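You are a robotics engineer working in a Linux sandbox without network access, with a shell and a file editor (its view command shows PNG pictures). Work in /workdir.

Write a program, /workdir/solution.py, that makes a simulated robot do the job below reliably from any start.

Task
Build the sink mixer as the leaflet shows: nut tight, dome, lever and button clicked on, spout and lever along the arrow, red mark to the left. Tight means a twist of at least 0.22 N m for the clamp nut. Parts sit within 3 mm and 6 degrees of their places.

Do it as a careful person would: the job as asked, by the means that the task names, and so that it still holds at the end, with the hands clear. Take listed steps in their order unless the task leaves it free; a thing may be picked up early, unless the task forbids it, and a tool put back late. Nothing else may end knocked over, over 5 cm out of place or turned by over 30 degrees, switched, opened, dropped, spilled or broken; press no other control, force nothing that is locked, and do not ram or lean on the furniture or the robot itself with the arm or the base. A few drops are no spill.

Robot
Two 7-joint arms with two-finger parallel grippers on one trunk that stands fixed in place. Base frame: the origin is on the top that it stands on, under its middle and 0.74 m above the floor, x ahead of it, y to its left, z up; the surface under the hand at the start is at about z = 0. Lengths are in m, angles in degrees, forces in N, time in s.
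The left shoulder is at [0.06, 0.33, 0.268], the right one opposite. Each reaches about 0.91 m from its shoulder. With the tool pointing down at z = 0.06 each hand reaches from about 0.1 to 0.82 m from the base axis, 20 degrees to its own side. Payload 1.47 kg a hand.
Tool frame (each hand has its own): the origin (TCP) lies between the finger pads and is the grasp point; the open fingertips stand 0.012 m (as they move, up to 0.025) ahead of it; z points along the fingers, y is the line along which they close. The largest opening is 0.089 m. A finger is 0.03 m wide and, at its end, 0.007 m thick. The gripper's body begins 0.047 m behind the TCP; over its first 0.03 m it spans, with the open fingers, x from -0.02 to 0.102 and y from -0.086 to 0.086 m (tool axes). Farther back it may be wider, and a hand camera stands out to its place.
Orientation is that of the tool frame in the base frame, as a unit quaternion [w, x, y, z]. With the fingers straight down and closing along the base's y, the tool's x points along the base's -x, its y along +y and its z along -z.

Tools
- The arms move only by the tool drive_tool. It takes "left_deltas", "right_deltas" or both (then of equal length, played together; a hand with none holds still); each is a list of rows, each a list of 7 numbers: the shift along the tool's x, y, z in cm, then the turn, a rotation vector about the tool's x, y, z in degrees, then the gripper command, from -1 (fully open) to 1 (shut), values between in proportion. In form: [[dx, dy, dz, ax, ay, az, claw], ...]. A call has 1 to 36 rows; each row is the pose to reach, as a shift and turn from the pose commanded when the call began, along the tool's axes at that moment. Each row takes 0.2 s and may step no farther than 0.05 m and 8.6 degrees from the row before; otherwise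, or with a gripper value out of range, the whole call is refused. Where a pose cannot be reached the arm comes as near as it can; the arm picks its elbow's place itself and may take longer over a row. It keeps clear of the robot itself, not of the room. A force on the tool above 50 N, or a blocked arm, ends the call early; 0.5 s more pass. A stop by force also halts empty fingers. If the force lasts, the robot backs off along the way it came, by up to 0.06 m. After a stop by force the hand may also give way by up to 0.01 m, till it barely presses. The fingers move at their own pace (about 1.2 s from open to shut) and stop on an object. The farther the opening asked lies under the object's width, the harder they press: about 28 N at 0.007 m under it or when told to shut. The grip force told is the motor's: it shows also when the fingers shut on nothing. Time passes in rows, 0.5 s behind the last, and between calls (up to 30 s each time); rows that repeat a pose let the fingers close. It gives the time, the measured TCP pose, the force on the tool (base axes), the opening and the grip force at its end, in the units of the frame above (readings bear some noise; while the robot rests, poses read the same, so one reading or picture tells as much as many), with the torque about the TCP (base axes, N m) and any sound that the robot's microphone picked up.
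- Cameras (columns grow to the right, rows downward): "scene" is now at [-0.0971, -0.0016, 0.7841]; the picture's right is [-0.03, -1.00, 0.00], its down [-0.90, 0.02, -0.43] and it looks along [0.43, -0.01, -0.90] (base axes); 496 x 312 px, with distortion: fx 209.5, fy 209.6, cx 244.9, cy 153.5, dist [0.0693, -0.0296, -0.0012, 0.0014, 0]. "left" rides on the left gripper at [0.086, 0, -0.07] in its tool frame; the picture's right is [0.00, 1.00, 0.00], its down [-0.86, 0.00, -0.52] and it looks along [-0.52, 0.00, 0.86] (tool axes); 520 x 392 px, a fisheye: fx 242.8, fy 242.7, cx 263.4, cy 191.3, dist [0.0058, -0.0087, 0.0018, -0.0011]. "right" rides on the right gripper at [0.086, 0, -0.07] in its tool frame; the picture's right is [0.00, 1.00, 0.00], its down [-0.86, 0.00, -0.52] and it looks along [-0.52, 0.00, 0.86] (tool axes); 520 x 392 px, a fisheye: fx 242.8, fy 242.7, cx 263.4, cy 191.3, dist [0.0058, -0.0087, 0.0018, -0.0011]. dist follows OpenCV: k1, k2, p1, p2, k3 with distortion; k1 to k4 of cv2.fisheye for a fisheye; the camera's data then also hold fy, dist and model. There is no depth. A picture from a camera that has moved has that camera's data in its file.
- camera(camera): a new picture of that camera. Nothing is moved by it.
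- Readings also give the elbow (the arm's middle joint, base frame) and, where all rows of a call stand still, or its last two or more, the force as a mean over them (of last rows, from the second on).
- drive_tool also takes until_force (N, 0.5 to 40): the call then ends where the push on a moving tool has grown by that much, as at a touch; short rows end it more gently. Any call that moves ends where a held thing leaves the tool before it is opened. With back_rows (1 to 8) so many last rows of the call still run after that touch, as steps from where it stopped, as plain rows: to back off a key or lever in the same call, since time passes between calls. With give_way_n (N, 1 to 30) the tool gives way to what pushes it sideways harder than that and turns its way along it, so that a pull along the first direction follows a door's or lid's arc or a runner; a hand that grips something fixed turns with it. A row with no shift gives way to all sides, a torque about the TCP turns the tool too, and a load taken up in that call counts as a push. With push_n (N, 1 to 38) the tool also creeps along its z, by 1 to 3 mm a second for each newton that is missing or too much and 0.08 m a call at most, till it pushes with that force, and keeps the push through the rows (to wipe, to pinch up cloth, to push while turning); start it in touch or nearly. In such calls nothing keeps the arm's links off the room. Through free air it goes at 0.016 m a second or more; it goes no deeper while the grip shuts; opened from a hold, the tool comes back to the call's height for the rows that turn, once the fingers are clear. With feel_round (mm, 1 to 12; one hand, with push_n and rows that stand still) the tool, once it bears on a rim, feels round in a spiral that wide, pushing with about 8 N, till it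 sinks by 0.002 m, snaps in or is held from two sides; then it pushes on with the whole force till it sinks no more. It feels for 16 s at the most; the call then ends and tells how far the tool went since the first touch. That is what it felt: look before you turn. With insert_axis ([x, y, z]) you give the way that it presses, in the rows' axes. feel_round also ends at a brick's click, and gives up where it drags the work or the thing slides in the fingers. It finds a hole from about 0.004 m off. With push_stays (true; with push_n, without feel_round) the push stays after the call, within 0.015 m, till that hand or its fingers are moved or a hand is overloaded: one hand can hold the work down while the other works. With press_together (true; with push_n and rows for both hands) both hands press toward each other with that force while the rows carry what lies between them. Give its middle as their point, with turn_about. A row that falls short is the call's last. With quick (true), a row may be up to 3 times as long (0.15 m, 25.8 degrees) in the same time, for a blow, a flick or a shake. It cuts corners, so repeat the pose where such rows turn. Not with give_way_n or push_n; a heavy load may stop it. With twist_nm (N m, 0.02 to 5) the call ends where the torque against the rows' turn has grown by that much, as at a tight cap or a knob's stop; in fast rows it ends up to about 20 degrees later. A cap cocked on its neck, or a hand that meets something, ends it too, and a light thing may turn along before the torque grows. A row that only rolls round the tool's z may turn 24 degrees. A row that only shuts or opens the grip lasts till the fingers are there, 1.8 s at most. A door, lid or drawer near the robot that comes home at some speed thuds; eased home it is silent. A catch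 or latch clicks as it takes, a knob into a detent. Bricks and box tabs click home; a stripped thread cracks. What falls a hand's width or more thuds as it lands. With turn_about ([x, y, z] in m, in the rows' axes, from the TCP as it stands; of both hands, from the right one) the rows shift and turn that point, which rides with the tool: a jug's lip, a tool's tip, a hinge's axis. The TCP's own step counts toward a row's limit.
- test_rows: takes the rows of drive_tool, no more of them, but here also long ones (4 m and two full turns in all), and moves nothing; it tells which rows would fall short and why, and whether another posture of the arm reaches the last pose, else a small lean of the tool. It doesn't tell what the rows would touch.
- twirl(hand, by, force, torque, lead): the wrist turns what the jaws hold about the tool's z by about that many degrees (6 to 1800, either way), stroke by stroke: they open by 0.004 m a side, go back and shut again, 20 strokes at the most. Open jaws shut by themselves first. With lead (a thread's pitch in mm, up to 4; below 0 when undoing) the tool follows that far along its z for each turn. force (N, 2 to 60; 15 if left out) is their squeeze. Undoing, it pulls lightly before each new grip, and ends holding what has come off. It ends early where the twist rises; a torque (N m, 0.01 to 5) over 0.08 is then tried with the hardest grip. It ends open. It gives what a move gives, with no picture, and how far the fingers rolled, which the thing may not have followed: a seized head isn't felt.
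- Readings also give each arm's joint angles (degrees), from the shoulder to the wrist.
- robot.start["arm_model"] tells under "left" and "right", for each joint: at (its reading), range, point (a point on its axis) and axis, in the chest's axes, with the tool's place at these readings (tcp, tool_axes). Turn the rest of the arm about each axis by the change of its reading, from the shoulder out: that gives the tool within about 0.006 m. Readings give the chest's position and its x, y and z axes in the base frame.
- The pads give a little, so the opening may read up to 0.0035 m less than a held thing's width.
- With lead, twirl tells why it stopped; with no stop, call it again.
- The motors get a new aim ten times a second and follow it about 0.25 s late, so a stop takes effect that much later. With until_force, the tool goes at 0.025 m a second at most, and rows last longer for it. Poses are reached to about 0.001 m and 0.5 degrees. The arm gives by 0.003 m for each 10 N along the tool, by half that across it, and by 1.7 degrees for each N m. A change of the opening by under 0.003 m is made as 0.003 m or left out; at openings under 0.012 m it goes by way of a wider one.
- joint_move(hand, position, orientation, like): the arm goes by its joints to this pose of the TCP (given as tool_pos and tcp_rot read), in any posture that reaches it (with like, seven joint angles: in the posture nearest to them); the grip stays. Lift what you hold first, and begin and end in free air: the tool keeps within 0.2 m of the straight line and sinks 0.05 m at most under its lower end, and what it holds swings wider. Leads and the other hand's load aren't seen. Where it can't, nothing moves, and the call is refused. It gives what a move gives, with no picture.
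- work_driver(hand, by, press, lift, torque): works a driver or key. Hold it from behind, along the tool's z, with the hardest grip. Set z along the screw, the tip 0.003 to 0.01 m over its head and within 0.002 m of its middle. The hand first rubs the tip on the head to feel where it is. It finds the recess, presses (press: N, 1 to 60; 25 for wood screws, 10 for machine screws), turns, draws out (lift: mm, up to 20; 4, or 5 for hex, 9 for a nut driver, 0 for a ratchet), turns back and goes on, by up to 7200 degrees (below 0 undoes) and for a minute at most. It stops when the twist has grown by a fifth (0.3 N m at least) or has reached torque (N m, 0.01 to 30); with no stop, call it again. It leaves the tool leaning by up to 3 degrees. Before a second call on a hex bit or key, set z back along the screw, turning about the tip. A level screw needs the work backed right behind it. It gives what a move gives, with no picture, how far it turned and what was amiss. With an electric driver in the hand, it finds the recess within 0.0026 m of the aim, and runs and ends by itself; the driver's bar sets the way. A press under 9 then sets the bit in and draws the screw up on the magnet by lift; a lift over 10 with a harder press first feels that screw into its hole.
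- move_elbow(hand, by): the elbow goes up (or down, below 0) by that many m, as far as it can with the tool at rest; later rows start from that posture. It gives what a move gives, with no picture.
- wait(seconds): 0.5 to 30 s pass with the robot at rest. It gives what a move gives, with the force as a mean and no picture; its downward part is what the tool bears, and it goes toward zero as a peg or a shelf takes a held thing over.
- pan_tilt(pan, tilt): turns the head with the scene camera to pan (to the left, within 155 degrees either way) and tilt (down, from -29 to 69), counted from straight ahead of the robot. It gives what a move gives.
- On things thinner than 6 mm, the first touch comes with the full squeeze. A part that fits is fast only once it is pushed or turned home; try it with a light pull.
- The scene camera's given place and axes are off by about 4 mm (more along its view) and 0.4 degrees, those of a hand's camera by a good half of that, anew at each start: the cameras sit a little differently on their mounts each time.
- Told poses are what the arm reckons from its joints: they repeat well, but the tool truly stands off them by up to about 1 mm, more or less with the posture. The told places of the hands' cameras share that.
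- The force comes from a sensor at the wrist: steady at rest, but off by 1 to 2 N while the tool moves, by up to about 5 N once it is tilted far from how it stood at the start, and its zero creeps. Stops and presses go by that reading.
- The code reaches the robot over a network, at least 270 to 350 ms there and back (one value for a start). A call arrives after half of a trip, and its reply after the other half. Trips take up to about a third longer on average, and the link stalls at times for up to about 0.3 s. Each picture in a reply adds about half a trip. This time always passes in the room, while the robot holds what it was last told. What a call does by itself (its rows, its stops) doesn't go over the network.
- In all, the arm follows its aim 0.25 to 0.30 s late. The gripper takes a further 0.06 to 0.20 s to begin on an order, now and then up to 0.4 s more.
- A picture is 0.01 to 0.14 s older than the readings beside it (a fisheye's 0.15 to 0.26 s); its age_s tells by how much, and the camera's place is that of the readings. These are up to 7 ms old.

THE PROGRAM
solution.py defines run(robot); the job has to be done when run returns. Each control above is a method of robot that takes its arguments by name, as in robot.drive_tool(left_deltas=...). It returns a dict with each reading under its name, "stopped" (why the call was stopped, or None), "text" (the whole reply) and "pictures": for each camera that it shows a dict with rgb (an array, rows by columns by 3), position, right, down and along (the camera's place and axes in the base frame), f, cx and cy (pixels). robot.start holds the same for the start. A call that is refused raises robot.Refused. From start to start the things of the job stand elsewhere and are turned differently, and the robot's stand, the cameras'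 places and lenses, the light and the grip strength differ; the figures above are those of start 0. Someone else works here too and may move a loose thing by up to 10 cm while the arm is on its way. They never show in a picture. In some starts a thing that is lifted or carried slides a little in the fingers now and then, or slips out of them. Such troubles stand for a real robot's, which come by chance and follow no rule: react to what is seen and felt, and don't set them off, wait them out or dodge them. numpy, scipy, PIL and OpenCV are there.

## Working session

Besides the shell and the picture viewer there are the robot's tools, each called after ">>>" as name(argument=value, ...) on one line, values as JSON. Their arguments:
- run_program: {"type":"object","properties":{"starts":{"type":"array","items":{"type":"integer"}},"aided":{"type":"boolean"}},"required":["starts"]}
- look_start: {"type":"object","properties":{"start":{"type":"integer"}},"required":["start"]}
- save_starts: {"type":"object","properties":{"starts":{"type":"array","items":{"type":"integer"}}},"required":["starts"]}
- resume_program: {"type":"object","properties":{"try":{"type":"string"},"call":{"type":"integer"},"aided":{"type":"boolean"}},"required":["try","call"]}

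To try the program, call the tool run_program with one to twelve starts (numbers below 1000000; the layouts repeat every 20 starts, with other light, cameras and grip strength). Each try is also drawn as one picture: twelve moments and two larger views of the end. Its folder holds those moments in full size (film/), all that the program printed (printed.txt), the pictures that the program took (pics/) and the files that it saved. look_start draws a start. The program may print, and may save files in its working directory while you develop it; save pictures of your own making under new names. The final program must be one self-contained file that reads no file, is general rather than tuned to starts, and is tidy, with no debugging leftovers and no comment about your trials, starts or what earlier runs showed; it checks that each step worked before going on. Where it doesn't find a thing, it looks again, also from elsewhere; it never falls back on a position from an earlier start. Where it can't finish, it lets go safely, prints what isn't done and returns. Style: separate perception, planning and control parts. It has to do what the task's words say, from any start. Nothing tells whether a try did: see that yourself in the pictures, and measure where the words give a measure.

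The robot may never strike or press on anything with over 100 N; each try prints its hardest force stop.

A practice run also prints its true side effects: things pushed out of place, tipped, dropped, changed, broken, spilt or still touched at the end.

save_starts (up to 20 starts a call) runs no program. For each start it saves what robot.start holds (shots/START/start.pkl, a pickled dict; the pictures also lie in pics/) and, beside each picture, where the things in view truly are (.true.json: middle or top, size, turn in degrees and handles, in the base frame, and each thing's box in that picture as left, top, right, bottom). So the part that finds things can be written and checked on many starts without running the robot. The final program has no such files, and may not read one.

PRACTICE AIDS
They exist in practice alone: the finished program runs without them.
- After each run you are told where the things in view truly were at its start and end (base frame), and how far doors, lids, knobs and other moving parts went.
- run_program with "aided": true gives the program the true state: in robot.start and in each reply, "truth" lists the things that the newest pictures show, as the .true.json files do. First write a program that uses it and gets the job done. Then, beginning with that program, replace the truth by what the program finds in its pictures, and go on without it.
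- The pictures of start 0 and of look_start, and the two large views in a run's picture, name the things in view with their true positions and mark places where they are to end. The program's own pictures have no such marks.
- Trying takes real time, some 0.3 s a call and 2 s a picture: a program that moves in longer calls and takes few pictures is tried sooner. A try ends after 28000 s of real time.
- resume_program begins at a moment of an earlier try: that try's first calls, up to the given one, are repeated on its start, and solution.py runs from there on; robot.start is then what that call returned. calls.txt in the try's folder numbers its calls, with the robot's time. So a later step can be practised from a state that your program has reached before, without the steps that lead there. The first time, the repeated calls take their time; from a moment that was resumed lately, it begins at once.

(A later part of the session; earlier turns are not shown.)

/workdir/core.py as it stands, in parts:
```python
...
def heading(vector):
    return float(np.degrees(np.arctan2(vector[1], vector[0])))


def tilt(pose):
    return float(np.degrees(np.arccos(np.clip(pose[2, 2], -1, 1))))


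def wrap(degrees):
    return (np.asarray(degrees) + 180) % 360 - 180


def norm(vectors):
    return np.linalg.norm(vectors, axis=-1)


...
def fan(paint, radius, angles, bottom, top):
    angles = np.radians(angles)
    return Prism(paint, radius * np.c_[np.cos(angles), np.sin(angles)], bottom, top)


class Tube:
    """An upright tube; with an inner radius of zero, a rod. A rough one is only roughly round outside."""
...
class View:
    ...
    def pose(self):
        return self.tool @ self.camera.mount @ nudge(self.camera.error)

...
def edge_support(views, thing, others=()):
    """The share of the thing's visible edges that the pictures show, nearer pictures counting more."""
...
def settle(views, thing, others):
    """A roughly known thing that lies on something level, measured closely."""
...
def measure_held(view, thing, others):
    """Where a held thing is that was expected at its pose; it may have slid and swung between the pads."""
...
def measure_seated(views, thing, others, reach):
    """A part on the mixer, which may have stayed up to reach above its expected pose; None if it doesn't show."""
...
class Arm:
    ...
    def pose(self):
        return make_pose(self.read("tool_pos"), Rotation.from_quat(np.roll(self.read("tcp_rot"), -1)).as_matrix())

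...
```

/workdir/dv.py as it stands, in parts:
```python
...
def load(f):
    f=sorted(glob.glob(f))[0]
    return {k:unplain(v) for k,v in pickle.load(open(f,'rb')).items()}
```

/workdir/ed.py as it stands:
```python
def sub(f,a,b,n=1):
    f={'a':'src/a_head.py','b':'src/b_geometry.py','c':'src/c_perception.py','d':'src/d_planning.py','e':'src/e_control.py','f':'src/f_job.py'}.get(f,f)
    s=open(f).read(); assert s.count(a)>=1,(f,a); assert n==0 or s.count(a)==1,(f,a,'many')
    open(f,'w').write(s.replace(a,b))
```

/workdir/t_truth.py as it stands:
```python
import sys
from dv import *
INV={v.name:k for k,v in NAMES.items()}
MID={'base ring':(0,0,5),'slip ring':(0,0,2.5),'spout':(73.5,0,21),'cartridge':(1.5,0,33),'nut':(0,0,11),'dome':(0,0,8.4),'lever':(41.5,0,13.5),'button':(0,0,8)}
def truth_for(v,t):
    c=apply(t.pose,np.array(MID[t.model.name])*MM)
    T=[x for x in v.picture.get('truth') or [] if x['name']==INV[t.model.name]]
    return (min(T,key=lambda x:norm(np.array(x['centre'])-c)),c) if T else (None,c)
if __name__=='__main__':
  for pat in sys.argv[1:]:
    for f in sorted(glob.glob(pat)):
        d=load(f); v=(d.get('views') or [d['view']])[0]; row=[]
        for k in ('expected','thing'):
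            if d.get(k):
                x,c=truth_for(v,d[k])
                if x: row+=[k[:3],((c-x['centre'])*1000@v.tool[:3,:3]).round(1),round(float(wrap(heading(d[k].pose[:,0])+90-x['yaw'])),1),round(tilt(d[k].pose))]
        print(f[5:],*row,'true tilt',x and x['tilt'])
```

```bash
cd /workdir && python3 - <<'E'
from ed import sub
sub('b','''    Tube("black", 0, 7.7, 0, 15.7),
    fan("red", 7.7, np.linspace(180, 360, 11), 15.7, 15.9),
    fan("blue", 7.7, np.linspace(0, 180, 11), 15.7, 15.9)]''','''    Tube("black", 0, 7.7, 0.8, 15.2),
    fan("red", 7, np.linspace(180, 360, 19), 15.2, 16),
    fan("blue", 7, np.linspace(0, 180, 19), 15.2, 16)]''')
sub('b','Tube("chrome", 9.1, 22, 20.5, 26.2)','Tube("chrome", 9.2, 22, 20.5, 26.2)')
sub('b','18, 25.7)','18, 25.4)')
E
python3 build.py; cat > t1.py <<'E'
from t_truth import *
import core
def err(v,t):
    x,c=truth_for(v,t); return ((c-x['centre'])*1000@v.tool[:3,:3]).round(1),round(float(wrap(heading(t.pose[:,0])+90-x['yaw'])),1),round(tilt(t.pose)),x['tilt']
last=None
for f in sorted(glob.glob('runs/04[35]*/*_button*')):
    d=load(f); k=f.split('_')[-2]
    if k=='look' and d['thing']:
        t=settle([d['view']],d['before'] if norm(d['before'].position-d['thing'].position)<0.008 else d['thing'],d['others']); print(f[5:-11],*err(d['view'],t),round(edge_support([d['view']],t),2))
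    if k=='held' and last=='look':
        core.ECHO=True; t=measure_held(d['view'],d['expected'],d['others']); core.ECHO=False; print(f[5:-11],*err(d['view'],t))
    if k=='check' and 'views' in d:
        core.ECHO=True; t=measure_seated(d['views'],d['expected'],d['others'],0.01); core.ECHO=False; print(f[5:-11],*err(d['views'][0],t))
    last=k
E
python3 t1.py
```

```text
043_start13/055_look [ 0.1 -0.  -0. ] 1.3 0 0 0.76
043_start13/056_look [-0.4  0.4  0.1] 2.9 0 0 0.74
held button [0.59 0.61] [-0.18  0.17 -0.1   0.01 -0.03 -0.82] [ 1.08  0.13 -1.66  0.03 -0.04 -0.8 ]
043_start13/057_held [-1.9  1.   0.4] 2.6 0 0
043_start13/061_look [-0.2 -0.4 -1.1] 5.2 0 0 0.67
043_start13/062_look [-0.8 -0.1 -1.1] 0.3 0 0 0.63
043_start13/063_look [-0.5 -0.  -1.1] -0.1 0 0 0.62
held button [0.6 0.6] [-0.33  0.03 -0.   -0.01 -0.03  0.39] [-0.68  0.01  0.38 -0.02  0.09  0.35]
043_start13/064_held [-1.   0.3 -1.5] -0.8 0 2
045_start13/050_look [ 0.7 -0.2 -0.2] 3.0 0 0 0.75
045_start13/051_look [ 0.8 -0.1 -0.2] -0.8 0 0 0.76
held button [0.51 0.49] [-0.02  0.38 -0.04  0.01 -0.07 -0.67] [-0.23  0.24  0.12 -0.01  2.54  0.34]
045_start13/052_held [-0.7  1.2  0.2] -0.8 0 0
seated button [0.61 0.64] [ -0.05  -0.08  -0.02   0.17   0.1  -14.69] [ -1.38   0.02   0.22   0.21   5.62 -14.22]
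045_start13/057_check [-0.2  1.6 -1. ] 5.1 0 0
045_start13/058_look [-0.2 -0.2 -0.7] -0.0 0 0 0.66
045_start13/059_look [-0.2 -0.1 -0.7] -1.5 0 0 0.58
held button [0.61 0.62] [ 0.5  -0.03  0.02 -0.01 -0.02  1.88] [-0.37 -0.01  0.8  -0.01 -0.49  2.08]
045_start13/060_held [ 0.4 -0.4 -0.7] 0.2 0 1
seated button [0.2  0.55] [ 0.27  0.17 -0.51 -0.03  0.11 -0.15] [ 0.36  0.82  1.39 24.95  0.22  2.58]
045_start13/062_check [-0.9  0.3  0.4] 0.5 25 27
045_start13/063_look [-0.4  0.3 -0. ] 0.6 29 27 0.61
045_start13/064_look [-0.6  0.2 -0.1] -0.2 29 27 0.55
held button [0.59 0.39] [ 0.34  0.19 -0.01 -0.   -0.08  0.65] [-7.16  0.24 13.54  0.1  12.74 -0.9 ]
045_start13/065_held [-0.4 -0.6 -0.6] 2.9 0 2
seated button [0.58 0.57] [ 0.34 -0.14 -0.2   0.12  0.21 -1.53] [ 0.06 -2.16 -0.54 -6.28  2.58 -1.85]
045_start13/070_check [-0.6 -0.  -0.8] 0.5 0 0
045_start13/071_look [-0.2 -1.1 -0.4] -0.1 8 0 0.63
045_start13/072_look [-0.6 -0.4 -0.4] 3.1 8 0 0.51
held button [0.43 0.57] [-0.25  0.2   0.03  0.    0.07  0.17] [ 0.51  0.14  0.99 -0.    7.06  0.1 ]
045_start13/073_held [-2.   0.6  1. ] 2.7 7 7
seated button [0.21 0.57] [ 0.33 -0.04  0.17  0.04  0.16 -0.02] [ -0.58  -1.41   2.23 -31.24   9.63  -0.37]
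045_start13/075_check [-0.3 -0.3  0. ] -3.0 33 36
045_start5/049_look [-0.2  0.3  0. ] -0.5 0 0 0.73
045_start5/050_look [-0.3  0.6  0. ] 2.3 0 0 0.72
held button [0.63 0.64] [ 0.82  0.21  0.04  0.01 -0.03  0.09] [-0.53  0.25  1.46  0.   -0.14  0.01]
045_start5/051_held [-0.1  0.3 -0.1] 1.9 0 0
seated button [0.17 0.51] [-0.12  0.13  0.81 -0.07 -0.02 -2.12] [  1.49  -0.34   1.97  -9.34 -31.8    3.59]
045_start5/053_check [-0.4  0.   0.3] 11.9 33 37
045_start7/048_look [-0.6 -0.8  0.2] 1.3 0 0 0.74
045_start7/049_look [-1.7 10.   0.5] -0.8 0 0 0.76
045_start7/050_look [0.5 0.2 0. ] 0.5 0 0 0.73
045_start7/051_look [-0.2 -0.3  0. ] 0.2 0 0 0.75
045_start7/052_look [-0.2  0.1  0. ] 0.4 0 0 0.73
held button [0.6  0.61] [-0.14  0.12 -0.05 -0.   -0.03 -0.71] [-0.5   0.11  0.27  0.01 -0.16 -0.47]
045_start7/053_held [-0.4  0.4  0. ] 0.8 0 0
seated button [0.2  0.65] [-0.02 -0.18 -0.03  0.11 -0.04 -2.72] [  1.07  -1.23   2.3  -23.15 -23.79  -1.18]
045_start7/055_check [-0.2  0.5  0. ] 19.8 33 35
```

```bash
cd /workdir; wc -l src/*.py build.py; cat build.py; cat src/a_head.py src/b_geometry.py
```

```text
   40 src/a_head.py
  371 src/b_geometry.py
  452 src/c_perception.py
  269 src/d_planning.py
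  189 src/e_control.py
  372 src/f_job.py
   36 build.py
 1729 total
"""python3 build.py [final]: joins src/*.py; 'final' drops the LOG/SAVE lines."""
import glob,sys,re
src=''.join(open(f).read() for f in sorted(glob.glob('/workdir/src/*.py'))).rstrip()+'\n'
DEV='''
import os as _os, pickle as _pickle
np.set_printoptions(precision=2, suppress=True, linewidth=200)
ECHO = False
PROBING = True
def LOG(*a):
    if ECHO: print(*a)
    elif _os.getcwd() != "/workdir": print(*a, file=open("log.txt", "a"))
def PROBE(job, arm, part):
    if part.model in (BASE_RING, NUT, DOME, BUTTON) or not PROBING: return
    mid = raised(arm.aim, 0.0015); arm.move(mid); flat = spin("z", heading(arm.aim[:, 0])); res = []
    f0 = arm.read("wrist_force")
    for d in ((1, 0), (-1, 0), (0, 1), (0, -1)):
        arm.move(shifted(mid, flat @ np.r_[d, 0] * 0.0016))
        res.append(np.r_[(flat.T @ np.r_[arm.carried.position[:2] - job.axis, 0])[:2] * 1000, (flat.T @ (arm.read("wrist_force") - f0))[:2]])
    arm.move(mid, raised(mid, -0.0015))
    LOG("PROBE", part.model.name, "x", res[0][[0, 2]], res[1][[0, 2]], "y", res[2][[1, 3]], res[3][[1, 3]], "centre", round((res[0][0] + res[1][0]) / 2, 2), round((res[2][1] + res[3][1]) / 2, 2))
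def SAVE(tag, **d):
    n = len([f for f in _os.listdir(".") if f.endswith(".pkl")])
    def plain(x):
        if isinstance(x, Thing): return ("thing", x.model.name, x.pose)
        if isinstance(x, View): return ("view", x.picture, x.camera.mount, x.camera.error.copy(), x.opening, x.tool[:3, 3])
        if isinstance(x, (list, tuple)): return [plain(i) for i in x]
        return x
    _pickle.dump({k: plain(v) for k, v in d.items()}, open(f"{n:03d}_{tag.replace(' ', '_')}.pkl", "wb"))
'''
if 'final' in sys.argv:
    out=''.join(l for l in src.splitlines(True) if not re.match(r'\s*(LOG|SAVE)\(',l) and '# dev' not in l)
    open('/workdir/solution.py','w').write(out)
else:
    out=src.replace('\nMM = 0.001\n',DEV+'\nMM = 0.001\n',1)
    open('/workdir/core.py','w').write(out)
    if 'sol' in sys.argv: open('/workdir/solution.py','w').write(out)
"""Builds the sink mixer of the leaflet with two arms and their hand cameras.

Geometry     poses, simple solids, and the models of the parts and of the hand
Perception   finds and measures those models in the hand cameras' pictures
Planning     arm postures, grasps and paths
Control      moves that are checked by force, sound and sight
The job      the leaflet's steps, one after the other

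Poses are 4 x 4 matrices in the base frame. Lengths are in metres, angles in degrees;
only the models are written in millimetres.
"""
from dataclasses import dataclass, field, replace
from functools import cache, cached_property
from itertools import product

import cv2
import numpy as np
from scipy.spatial.distance import cdist
from scipy.spatial.transform import Rotation

MM = 0.001
HANDS = ("left", "right")


class Trouble(Exception):
    """A step did not go as it should."""


class Refusal(Trouble):
    """The robot refused a call."""


class Lost(Trouble):
    """A part is no longer where it should be; place is where it was last."""

    def __init__(self, message, place):
        super().__init__(message)
        self.place = place


# ======================================================================================
# Geometry
# ======================================================================================

def spin(axis, degrees):
    """The rotation matrix about a named axis; for an array of angles, a stack of them."""
    angle = np.radians(np.asarray(degrees, float))
    i, j = {"x": (1, 2), "y": (2, 0), "z": (0, 1)}[axis]
    matrix = np.zeros(angle.shape + (3, 3))
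    matrix[..., 3 - i - j, 3 - i - j] = 1
    matrix[..., i, i] = matrix[..., j, j] = np.cos(angle)
    matrix[..., j, i], matrix[..., i, j] = np.sin(angle), -np.sin(angle)
    return matrix


def make_pose(position=(0, 0, 0), axes=np.eye(3)):
    pose = np.eye(4)
    pose[:3, :3], pose[:3, 3] = axes, position
    return pose


def nudge(change):
    """The pose for a shift in millimetres followed by a rotation vector in degrees."""
    change = np.asarray(change, float)
    return make_pose(change[:3] * MM, cv2.Rodrigues(np.radians(change[3:]))[0])


def offset(pose, other):
    """The change, as nudge takes it, that leads from one pose to the other."""
    step = invert(pose) @ other
    return np.r_[step[:3, 3] / MM, Rotation.from_matrix(step[:3, :3]).as_rotvec(degrees=True)]


def invert(pose):
    return make_pose(-pose[:3, :3].T @ pose[:3, 3], pose[:3, :3].T)


def apply(pose, points):
    """The points in the pose's parent frame; for a stack of poses, a stack of them."""
    shift = pose[:3, 3] if pose.ndim == 2 else pose[:, None, :3, 3]
    return points @ np.swapaxes(pose[..., :3, :3], -1, -2) + shift


def shifted(pose, shift):
    return make_pose(shift) @ pose


def raised(pose, height):
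    return shifted(pose, (0, 0, height))


def turned(pose, degrees):
    """The pose turned about the vertical through its origin."""
    return make_pose(pose[:3, 3], spin("z", degrees) @ pose[:3, :3])


def heading(vector):
    return float(np.degrees(np.arctan2(vector[1], vector[0])))


def tilt(pose):
    return float(np.degrees(np.arccos(np.clip(pose[2, 2], -1, 1))))


def wrap(degrees):
    return (np.asarray(degrees) + 180) % 360 - 180


def norm(vectors):
    return np.linalg.norm(vectors, axis=-1)


def unit(vector):
    return vector / norm(vector)


def ramp(value, low, high):
    return np.clip((value - low) / (high - low), 0, 1)


def spread(low, high, step):
    """Evenly spaced values between two ends, about a step apart."""
    count = max(1, round((high - low) / step))
    return low + (np.arange(count) + 0.5) * (high - low) / count


def line(start, end, step):
    """Rows of a point and the line's direction."""
    length = norm(end - start)
    way = (end - start) / length
    return np.array([[*(start + way * s), *way] for s in spread(0, length, step)])


def circle(radius, height, step):
    """Rows of a point and the circle's direction there."""
    angle = spread(0, 2 * np.pi, min(step / radius, 0.4))
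    cos, sin, zero = np.cos(angle), np.sin(angle), 0 * angle
    return np.c_[radius * cos, radius * sin, zero + height, -sin, cos, zero]


def passage(normals, limits, starts, ways):
    """Between which fractions of their ways rays run behind all the given planes."""
    speed = ways @ normals.T + 1e-12
    reach = (limits - starts @ normals.T) / speed
    return np.where(speed < 0, reach, 0).max(1).clip(0), np.where(speed > 0, reach, 1).min(1).clip(None, 1)


class Prism:
    """An upright prism over a convex outline whose corners run anticlockwise."""

    def __init__(self, paint, corners, bottom, top):
        self.paint, self.bottom, self.top = paint, bottom * MM, top * MM
        self.corners = np.array(corners, float) * MM
        sides = np.roll(self.corners, -1, 0) - self.corners
        outward = np.c_[sides[:, 1], -sides[:, 0]] / norm(sides)[:, None]
        self.normals = np.r_[np.c_[outward, 0 * outward[:, 0]], [[0, 0, 1], [0, 0, -1]]]
        self.limits = np.r_[(outward * self.corners).sum(1), self.top, -self.bottom]

    def distance(self, points):
        return (points @ self.normals.T - self.limits).max(1)

    def blocks(self, starts, ways):
        enter, leave = passage(self.normals, self.limits - 0.2 * MM, starts, ways)
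        return enter < leave

    def edges(self, eye, step):
        low, high = (np.c_[self.corners, np.full(len(self.corners), z)] for z in (self.bottom, self.top))
        pairs = list(zip(high, np.roll(high, -1, 0)))
        if self.top - self.bottom > MM:
            pairs += [*zip(low, np.roll(low, -1, 0)), *zip(low, high)]
        return np.concatenate([line(a, b, step) for a, b in pairs])

    def skin(self, step):
        """Rows of a point on the surface and the outward direction there."""
        (x0, y0), (x1, y1) = self.corners.min(0), self.corners.max(0)
        cap = np.array([[x, y, self.top] for x in spread(x0, x1, step) for y in spread(y0, y1, step)])
        cap = cap[self.distance(cap) < 1e-6]
        faces = [(cap, (0, 0, 1)), (cap - (0, 0, self.top - self.bottom), (0, 0, -1))]
        for a, b, normal in zip(self.corners, np.roll(self.corners, -1, 0), self.normals):
            faces += [(line(np.r_[a, z], np.r_[b, z], step)[:, :3], normal)
                      for z in spread(self.bottom, self.top, step)]
        return np.concatenate([np.c_[points, np.tile(normal, (len(points), 1))] for points, normal in faces])


def box(paint, x0, x1, y0, y1, bottom, top):
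    return Prism(paint, [(x0, y0), (x1, y0), (x1, y1), (x0, y1)], bottom, top)


def fan(paint, radius, angles, bottom, top):
    angles = np.radians(angles)
    return Prism(paint, radius * np.c_[np.cos(angles), np.sin(angles)], bottom, top)


class Tube:
    """An upright tube; with an inner radius of zero, a rod. A rough one is only roughly round outside."""

    def __init__(self, paint, inner, outer, bottom, top, x=0, rough=False):
        self.paint, self.centre, self.rough = paint, np.array([x, 0, 0]) * MM, rough
        self.inner, self.outer, self.bottom, self.top = inner * MM, outer * MM, bottom * MM, top * MM

    def distance(self, points):
        radius, z = norm((points - self.centre)[:, :2]), points[:, 2]
        bore = self.inner - radius if self.inner else radius - self.outer
        return np.max([radius - self.outer, bore, z - self.top, self.bottom - z], 0)

    def blocks(self, starts, ways):
        slab = np.array([[0, 0, 1.0], [0, 0, -1.0]]), np.array([self.top, -self.bottom]) - 0.2 * MM
        enter, leave = passage(*slab, starts, ways)
        start, way = (starts - self.centre)[:, :2], ways[:, :2]
        nearest = np.clip(-(start * way).sum(1) / ((way * way).sum(1) + 1e-12), enter, leave)
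        near, first, last = (norm(start + way * t[:, None]) for t in (nearest, enter, leave))
        return (enter < leave) & (near < self.outer - 0.2 * MM) & (np.maximum(first, last) > self.inner + 0.2 * MM)

    def edges(self, eye, step):
        radii = [self.inner] if self.rough else [self.inner, self.outer]
        rows = [circle(r, z, step) for r in radii if r for z in (self.bottom, self.top)]
        towards = (eye - self.centre)[:2]
        if self.top - self.bottom > 4 * MM and norm(towards) > self.outer and not self.rough:
            half = np.degrees(np.arccos(self.outer / norm(towards)))
            for angle in heading(towards) + np.array([half, -half]):
                foot = spin("z", angle)[:, 0] * self.outer
                rows.append(line(foot + (0, 0, self.bottom), foot + (0, 0, self.top), step))
        return np.concatenate(rows) + np.r_[self.centre, 0, 0, 0]

    def skin(self, step):
        rows = []
        for r in spread(self.inner, self.outer, step):
            for z, up in ((self.top, 1), (self.bottom, -1)):
                rows.append(circle(r, z, step) * (1, 1, 1, 0, 0, 0) + (0, 0, 0, 0, 0, up))
        for z in spread(self.bottom, self.top, step):
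            points = circle(self.outer, z, step)[:, :3]
            rows.append(np.c_[points, points * (1, 1, 0) / self.outer])
        return np.concatenate(rows) + np.r_[self.centre, 0, 0, 0]


@dataclass(eq=False)
class Model:
    """A rigid thing made of solids; step is the spacing of the samples taken on it."""
    name: str
    solids: list
    step: float = 2.5 * MM
    round: bool = False

    def distance(self, points):
        return np.min([solid.distance(points) for solid in self.solids], 0)

    def edges(self, eye):
        """Creases and outlines, without the seams between solids of one paint."""
        rows = []
        for solid in self.solids:
            edges = solid.edges(eye, self.step)
            for other in self.solids:
                if other is not solid and other.paint == solid.paint:
                    edges = edges[other.distance(edges[:, :3]) > 0.1 * MM]
            rows.append(edges)
        return np.concatenate(rows)

    @cached_property
    def skin(self):
        """Surface points, their outward directions and their paints."""
        rows = [solid.skin(1.5 * self.step) for solid in self.solids]
        paints = np.concatenate([[solid.paint] * len(r) for solid, r in zip(self.solids, rows)])
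        rows = np.concatenate(rows)
        outside = self.distance(rows[:, :3] + 0.1 * MM * rows[:, 3:]) > 0
        return rows[outside, :3], rows[outside, 3:], paints[outside]

    @cached_property
    def points(self):
        return np.r_[self.skin[0], self.edges(np.zeros(3))[:, :3]]


@dataclass(eq=False)
class Thing:
    """A model at a pose."""
    model: Model
    pose: np.ndarray

    @property
    def position(self):
        return self.pose[:3, 3]

    @property
    def points(self):
        return apply(self.pose, self.model.points)

    def distance(self, points):
        return self.model.distance(apply(invert(self.pose), points))

    def hides(self, points, eye):
        back = invert(self.pose)
        starts = apply(back, points)
        ways = apply(back, eye) - starts
        return np.any([solid.blocks(starts, ways) for solid in self.model.solids], 0)


# Each model stands on its z = 0 and has the arrow's direction, once built in, as its x.
BODY = Model("body", [
    box("plate", -69.5, 99.7, -99.6, 99.6, 0.5, 28.7),
    box("cream", 37.5, 71, -5, 5, 29.5, 30),
    Prism("cream", [(71, -14.6), (95, 0), (71, 14.6)], 29.5, 30),
    Tube("chrome", 0, 24, 29.5, 82.2),
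    Tube("brass", 0, 20.35, 82.2, 116),
    Tube("brass", 17.8, 20.35, 116, 145)], step=4 * MM)
PLATE_TABS = Model("tabs", [box("chrome", 1, 29, y, y + 18, 0, 6) for y in (100, -118)])
RING_REST = Model("ring rest", [box("wood", -90, 90, -35, 35, 0, 10), box("wood", -70, 70, -20, 20, 10, 13)])
LEAFLET = Model("leaflet", [Prism("white", [(0, 0), (193, 0), (193, 265)], -210, 210)], step=6 * MM)
LEAFLET_FOOT = Model("leaflet foot", [box("white", 0, 12, -210, 210, 0, 6)], step=4 * MM)
BASE_RING = Model("base ring", [Tube("chrome", 24.3, 29, 0, 7.5), Tube("chrome", 24.3, 27.1, 7.5, 9.9)], round=True)
SLIP_RING = Model("slip ring", [Tube("white", 21.1, 25.05, 0, 5)], round=True)
SPOUT = Model("spout", [
    Tube("chrome", 21.15, 25.05, 0, 42),
    box("chrome", 22, 172, -11.7, 11.7, 22, 37.7),
    Tube("chrome", 0, 9.5, 0, 22, x=158)], step=3 * MM)
CARTRIDGE = Model("cartridge", [
    Tube("blue", 0, 17.2, 0.8, 32.4),
    Tube("white", 0, 11.9, 32.4, 54),
    box("brass", -4.7, 4.7, -4.7, 4.7, 54, 66),
    box("red", 17, 20.2, -2.7, 2.7, 24.7, 32.4)], step=2 * MM)
NUT = Model("nut", [
    Tube("brass", 20.8, 24.85, 0.2, 12),
    Tube("brass", 12.45, 21, 11.7, 22, rough=True)], round=True)
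DOME = Model("dome", [
    Tube("chrome", 22, 24.6, 0.6, 12.7),
    Tube("chrome", 12.6, 21, 11.4, 17, rough=True)], round=True)
LEVER = Model("lever", [
    Tube("chrome", 0, 22, 0, 20.5),
    Tube("chrome", 9.2, 22, 20.5, 26.2),
    box("chrome", 20, 104, -8.1, 8.1, 18, 25.4)])
BUTTON = Model("button", [
    Tube("black", 0, 7.7, 0.8, 15.2),
    fan("red", 7, np.linspace(180, 360, 19), 15.2, 16),
    fan("blue", 7, np.linspace(0, 180, 19), 15.2, 16)], step=1.2 * MM)


def fingertip(opening):
    """How far the fingertips stand ahead of the TCP; they swing on parallel links."""
    return float(np.sqrt(0.055 ** 2 - (opening / 2 - 0.0089) ** 2) - 0.0298)


def finger_solids(opening):
    """Pads, their backs and their links, in the tool frame."""
    gap, tip = opening / 2 / MM, fingertip(opening) / MM
    sizes = [(15, gap, gap + 7, tip - 45, tip), (15, gap, gap + 11, tip - 45, tip - 17),
             (17, gap + 2, gap + 21, -60, tip - 42), (18, gap + 2, gap + 40, -60, tip - 55)]
    return [box("black", -x, x, *sorted((side * y0, side * y1)), z0, z1)
            for x, y0, y1, z0, z1 in sizes for side in (1, -1)]


@cache
def hand_model(opening):
    """Fingers, palm, gripper body, wrist and camera, in the tool frame."""
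    return Model("hand", finger_solids(opening) + [
        box("white", -21, 21, -50, 50, -77, -46.5), box("white", -32, 32, -52, 52, -170, -77),
        Tube("white", 0, 50, -300, -150), box("black", 20, 103, -18, 18, -97, -54)], step=10 * MM)


ROBOT_FIXTURES = [
    Thing(Model("arm base", [Tube("white", 0, 66, 0, 330)], step=8 * MM), make_pose((0.06, y, 0))) for y in (0.33, -0.33)
] + [Thing(Model("post", [Tube("black", 0, 60, 0, 60), box("black", -50, 82, -32, 32, 88, 112),
                          Tube("black", 0, 35, 60, 400)], step=5 * MM), np.eye(4))]


@dataclass(frozen=True)
class Hold:
    """A place where an upright part can be held."""
    width: float            # between the pads
    tips: float             # height of the fingertips on the part
    along: float = 0.0      # how far out on its arm; there the pads have to lie along the arm
    cost: float = 0.0


@dataclass(frozen=True)
class Pinch:
    """A place where a fallen part can be held, which leaves room for the other hand's hold."""
    width: float
    height: float           # of the pads' middle on the part
    along: float = 0.0
    across: tuple = None    # the line along which the pads close, unless it is any diameter


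@dataclass(frozen=True, eq=False)
class Part:
    """One step of the leaflet. Heights are those of the part's underside above the table."""
    model: Model
    holds: tuple
    seat: float             # where it comes to rest on the mixer
    home: float             # where it ends once it is fastened
    pinches: tuple = ()
    falls: tuple = ()       # other ways in which it can lie: a roll about x, then a pitch about y
    facing: float = None    # the hand's heading, from the part's, that shows the camera most
    slides: bool = False    # it slides down the column by itself
    press: float = None     # the opening of the fingertips that click it home


PARTS = (
    Part(BASE_RING, (Hold(0.058, 0.001),), 0.030, 0.030, (Pinch(0.058, 0.003),), ((180, 0),), slides=True),
    Part(SLIP_RING, (Hold(0.050, 0.001),), 0.0853, 0.0853, slides=True),
    Part(SPOUT, (Hold(0.024, 0.016, along=0.06),), 0.0903, 0.0903,
         (Pinch(0.024, 0.03, 0.105, (0, 1, 0)), Pinch(0.016, 0.03, 0.105, (0, 0, 1))),
         ((180, 1.5), (90, 4.4), (-90, 4.4)), facing=0),
    Part(SLIP_RING, (Hold(0.050, 0.001),), 0.1325, 0.1325, slides=True),
    Part(CARTRIDGE, (Hold(0.0244, 0.037),), 0.116, 0.116, (Pinch(0.035, 0.009),), ((0, -90),), facing=180),
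    Part(NUT, (Hold(0.050, 0.003),), 0.145, 0.139, (Pinch(0.050, 0.006),), ((180, 0), (0, -90))),
    Part(DOME, (Hold(0.050, 0.001),), 0.1523, 0.151, (Pinch(0.050, 0.005),), ((180, 0),), press=0.028),
    Part(LEVER, (Hold(0.044, 0.005), Hold(0.016, 0.009, along=0.043, cost=8)), 0.170, 0.169,
         (Pinch(0.016, 0.022, 0.06, (0, 1, 0)), Pinch(0.008, 0.022, 0.06, (0, 0, 1))),
         ((180, 0), (90, 7.7), (-90, 7.7)), facing=0, press=0.026),
    Part(BUTTON, (Hold(0.016, 0.009),), 0.191, 0.189, (Pinch(0.016, -0.001), Pinch(0.016, -0.009)),
         ((180, 0), (0, -90)), press=0.0))
```

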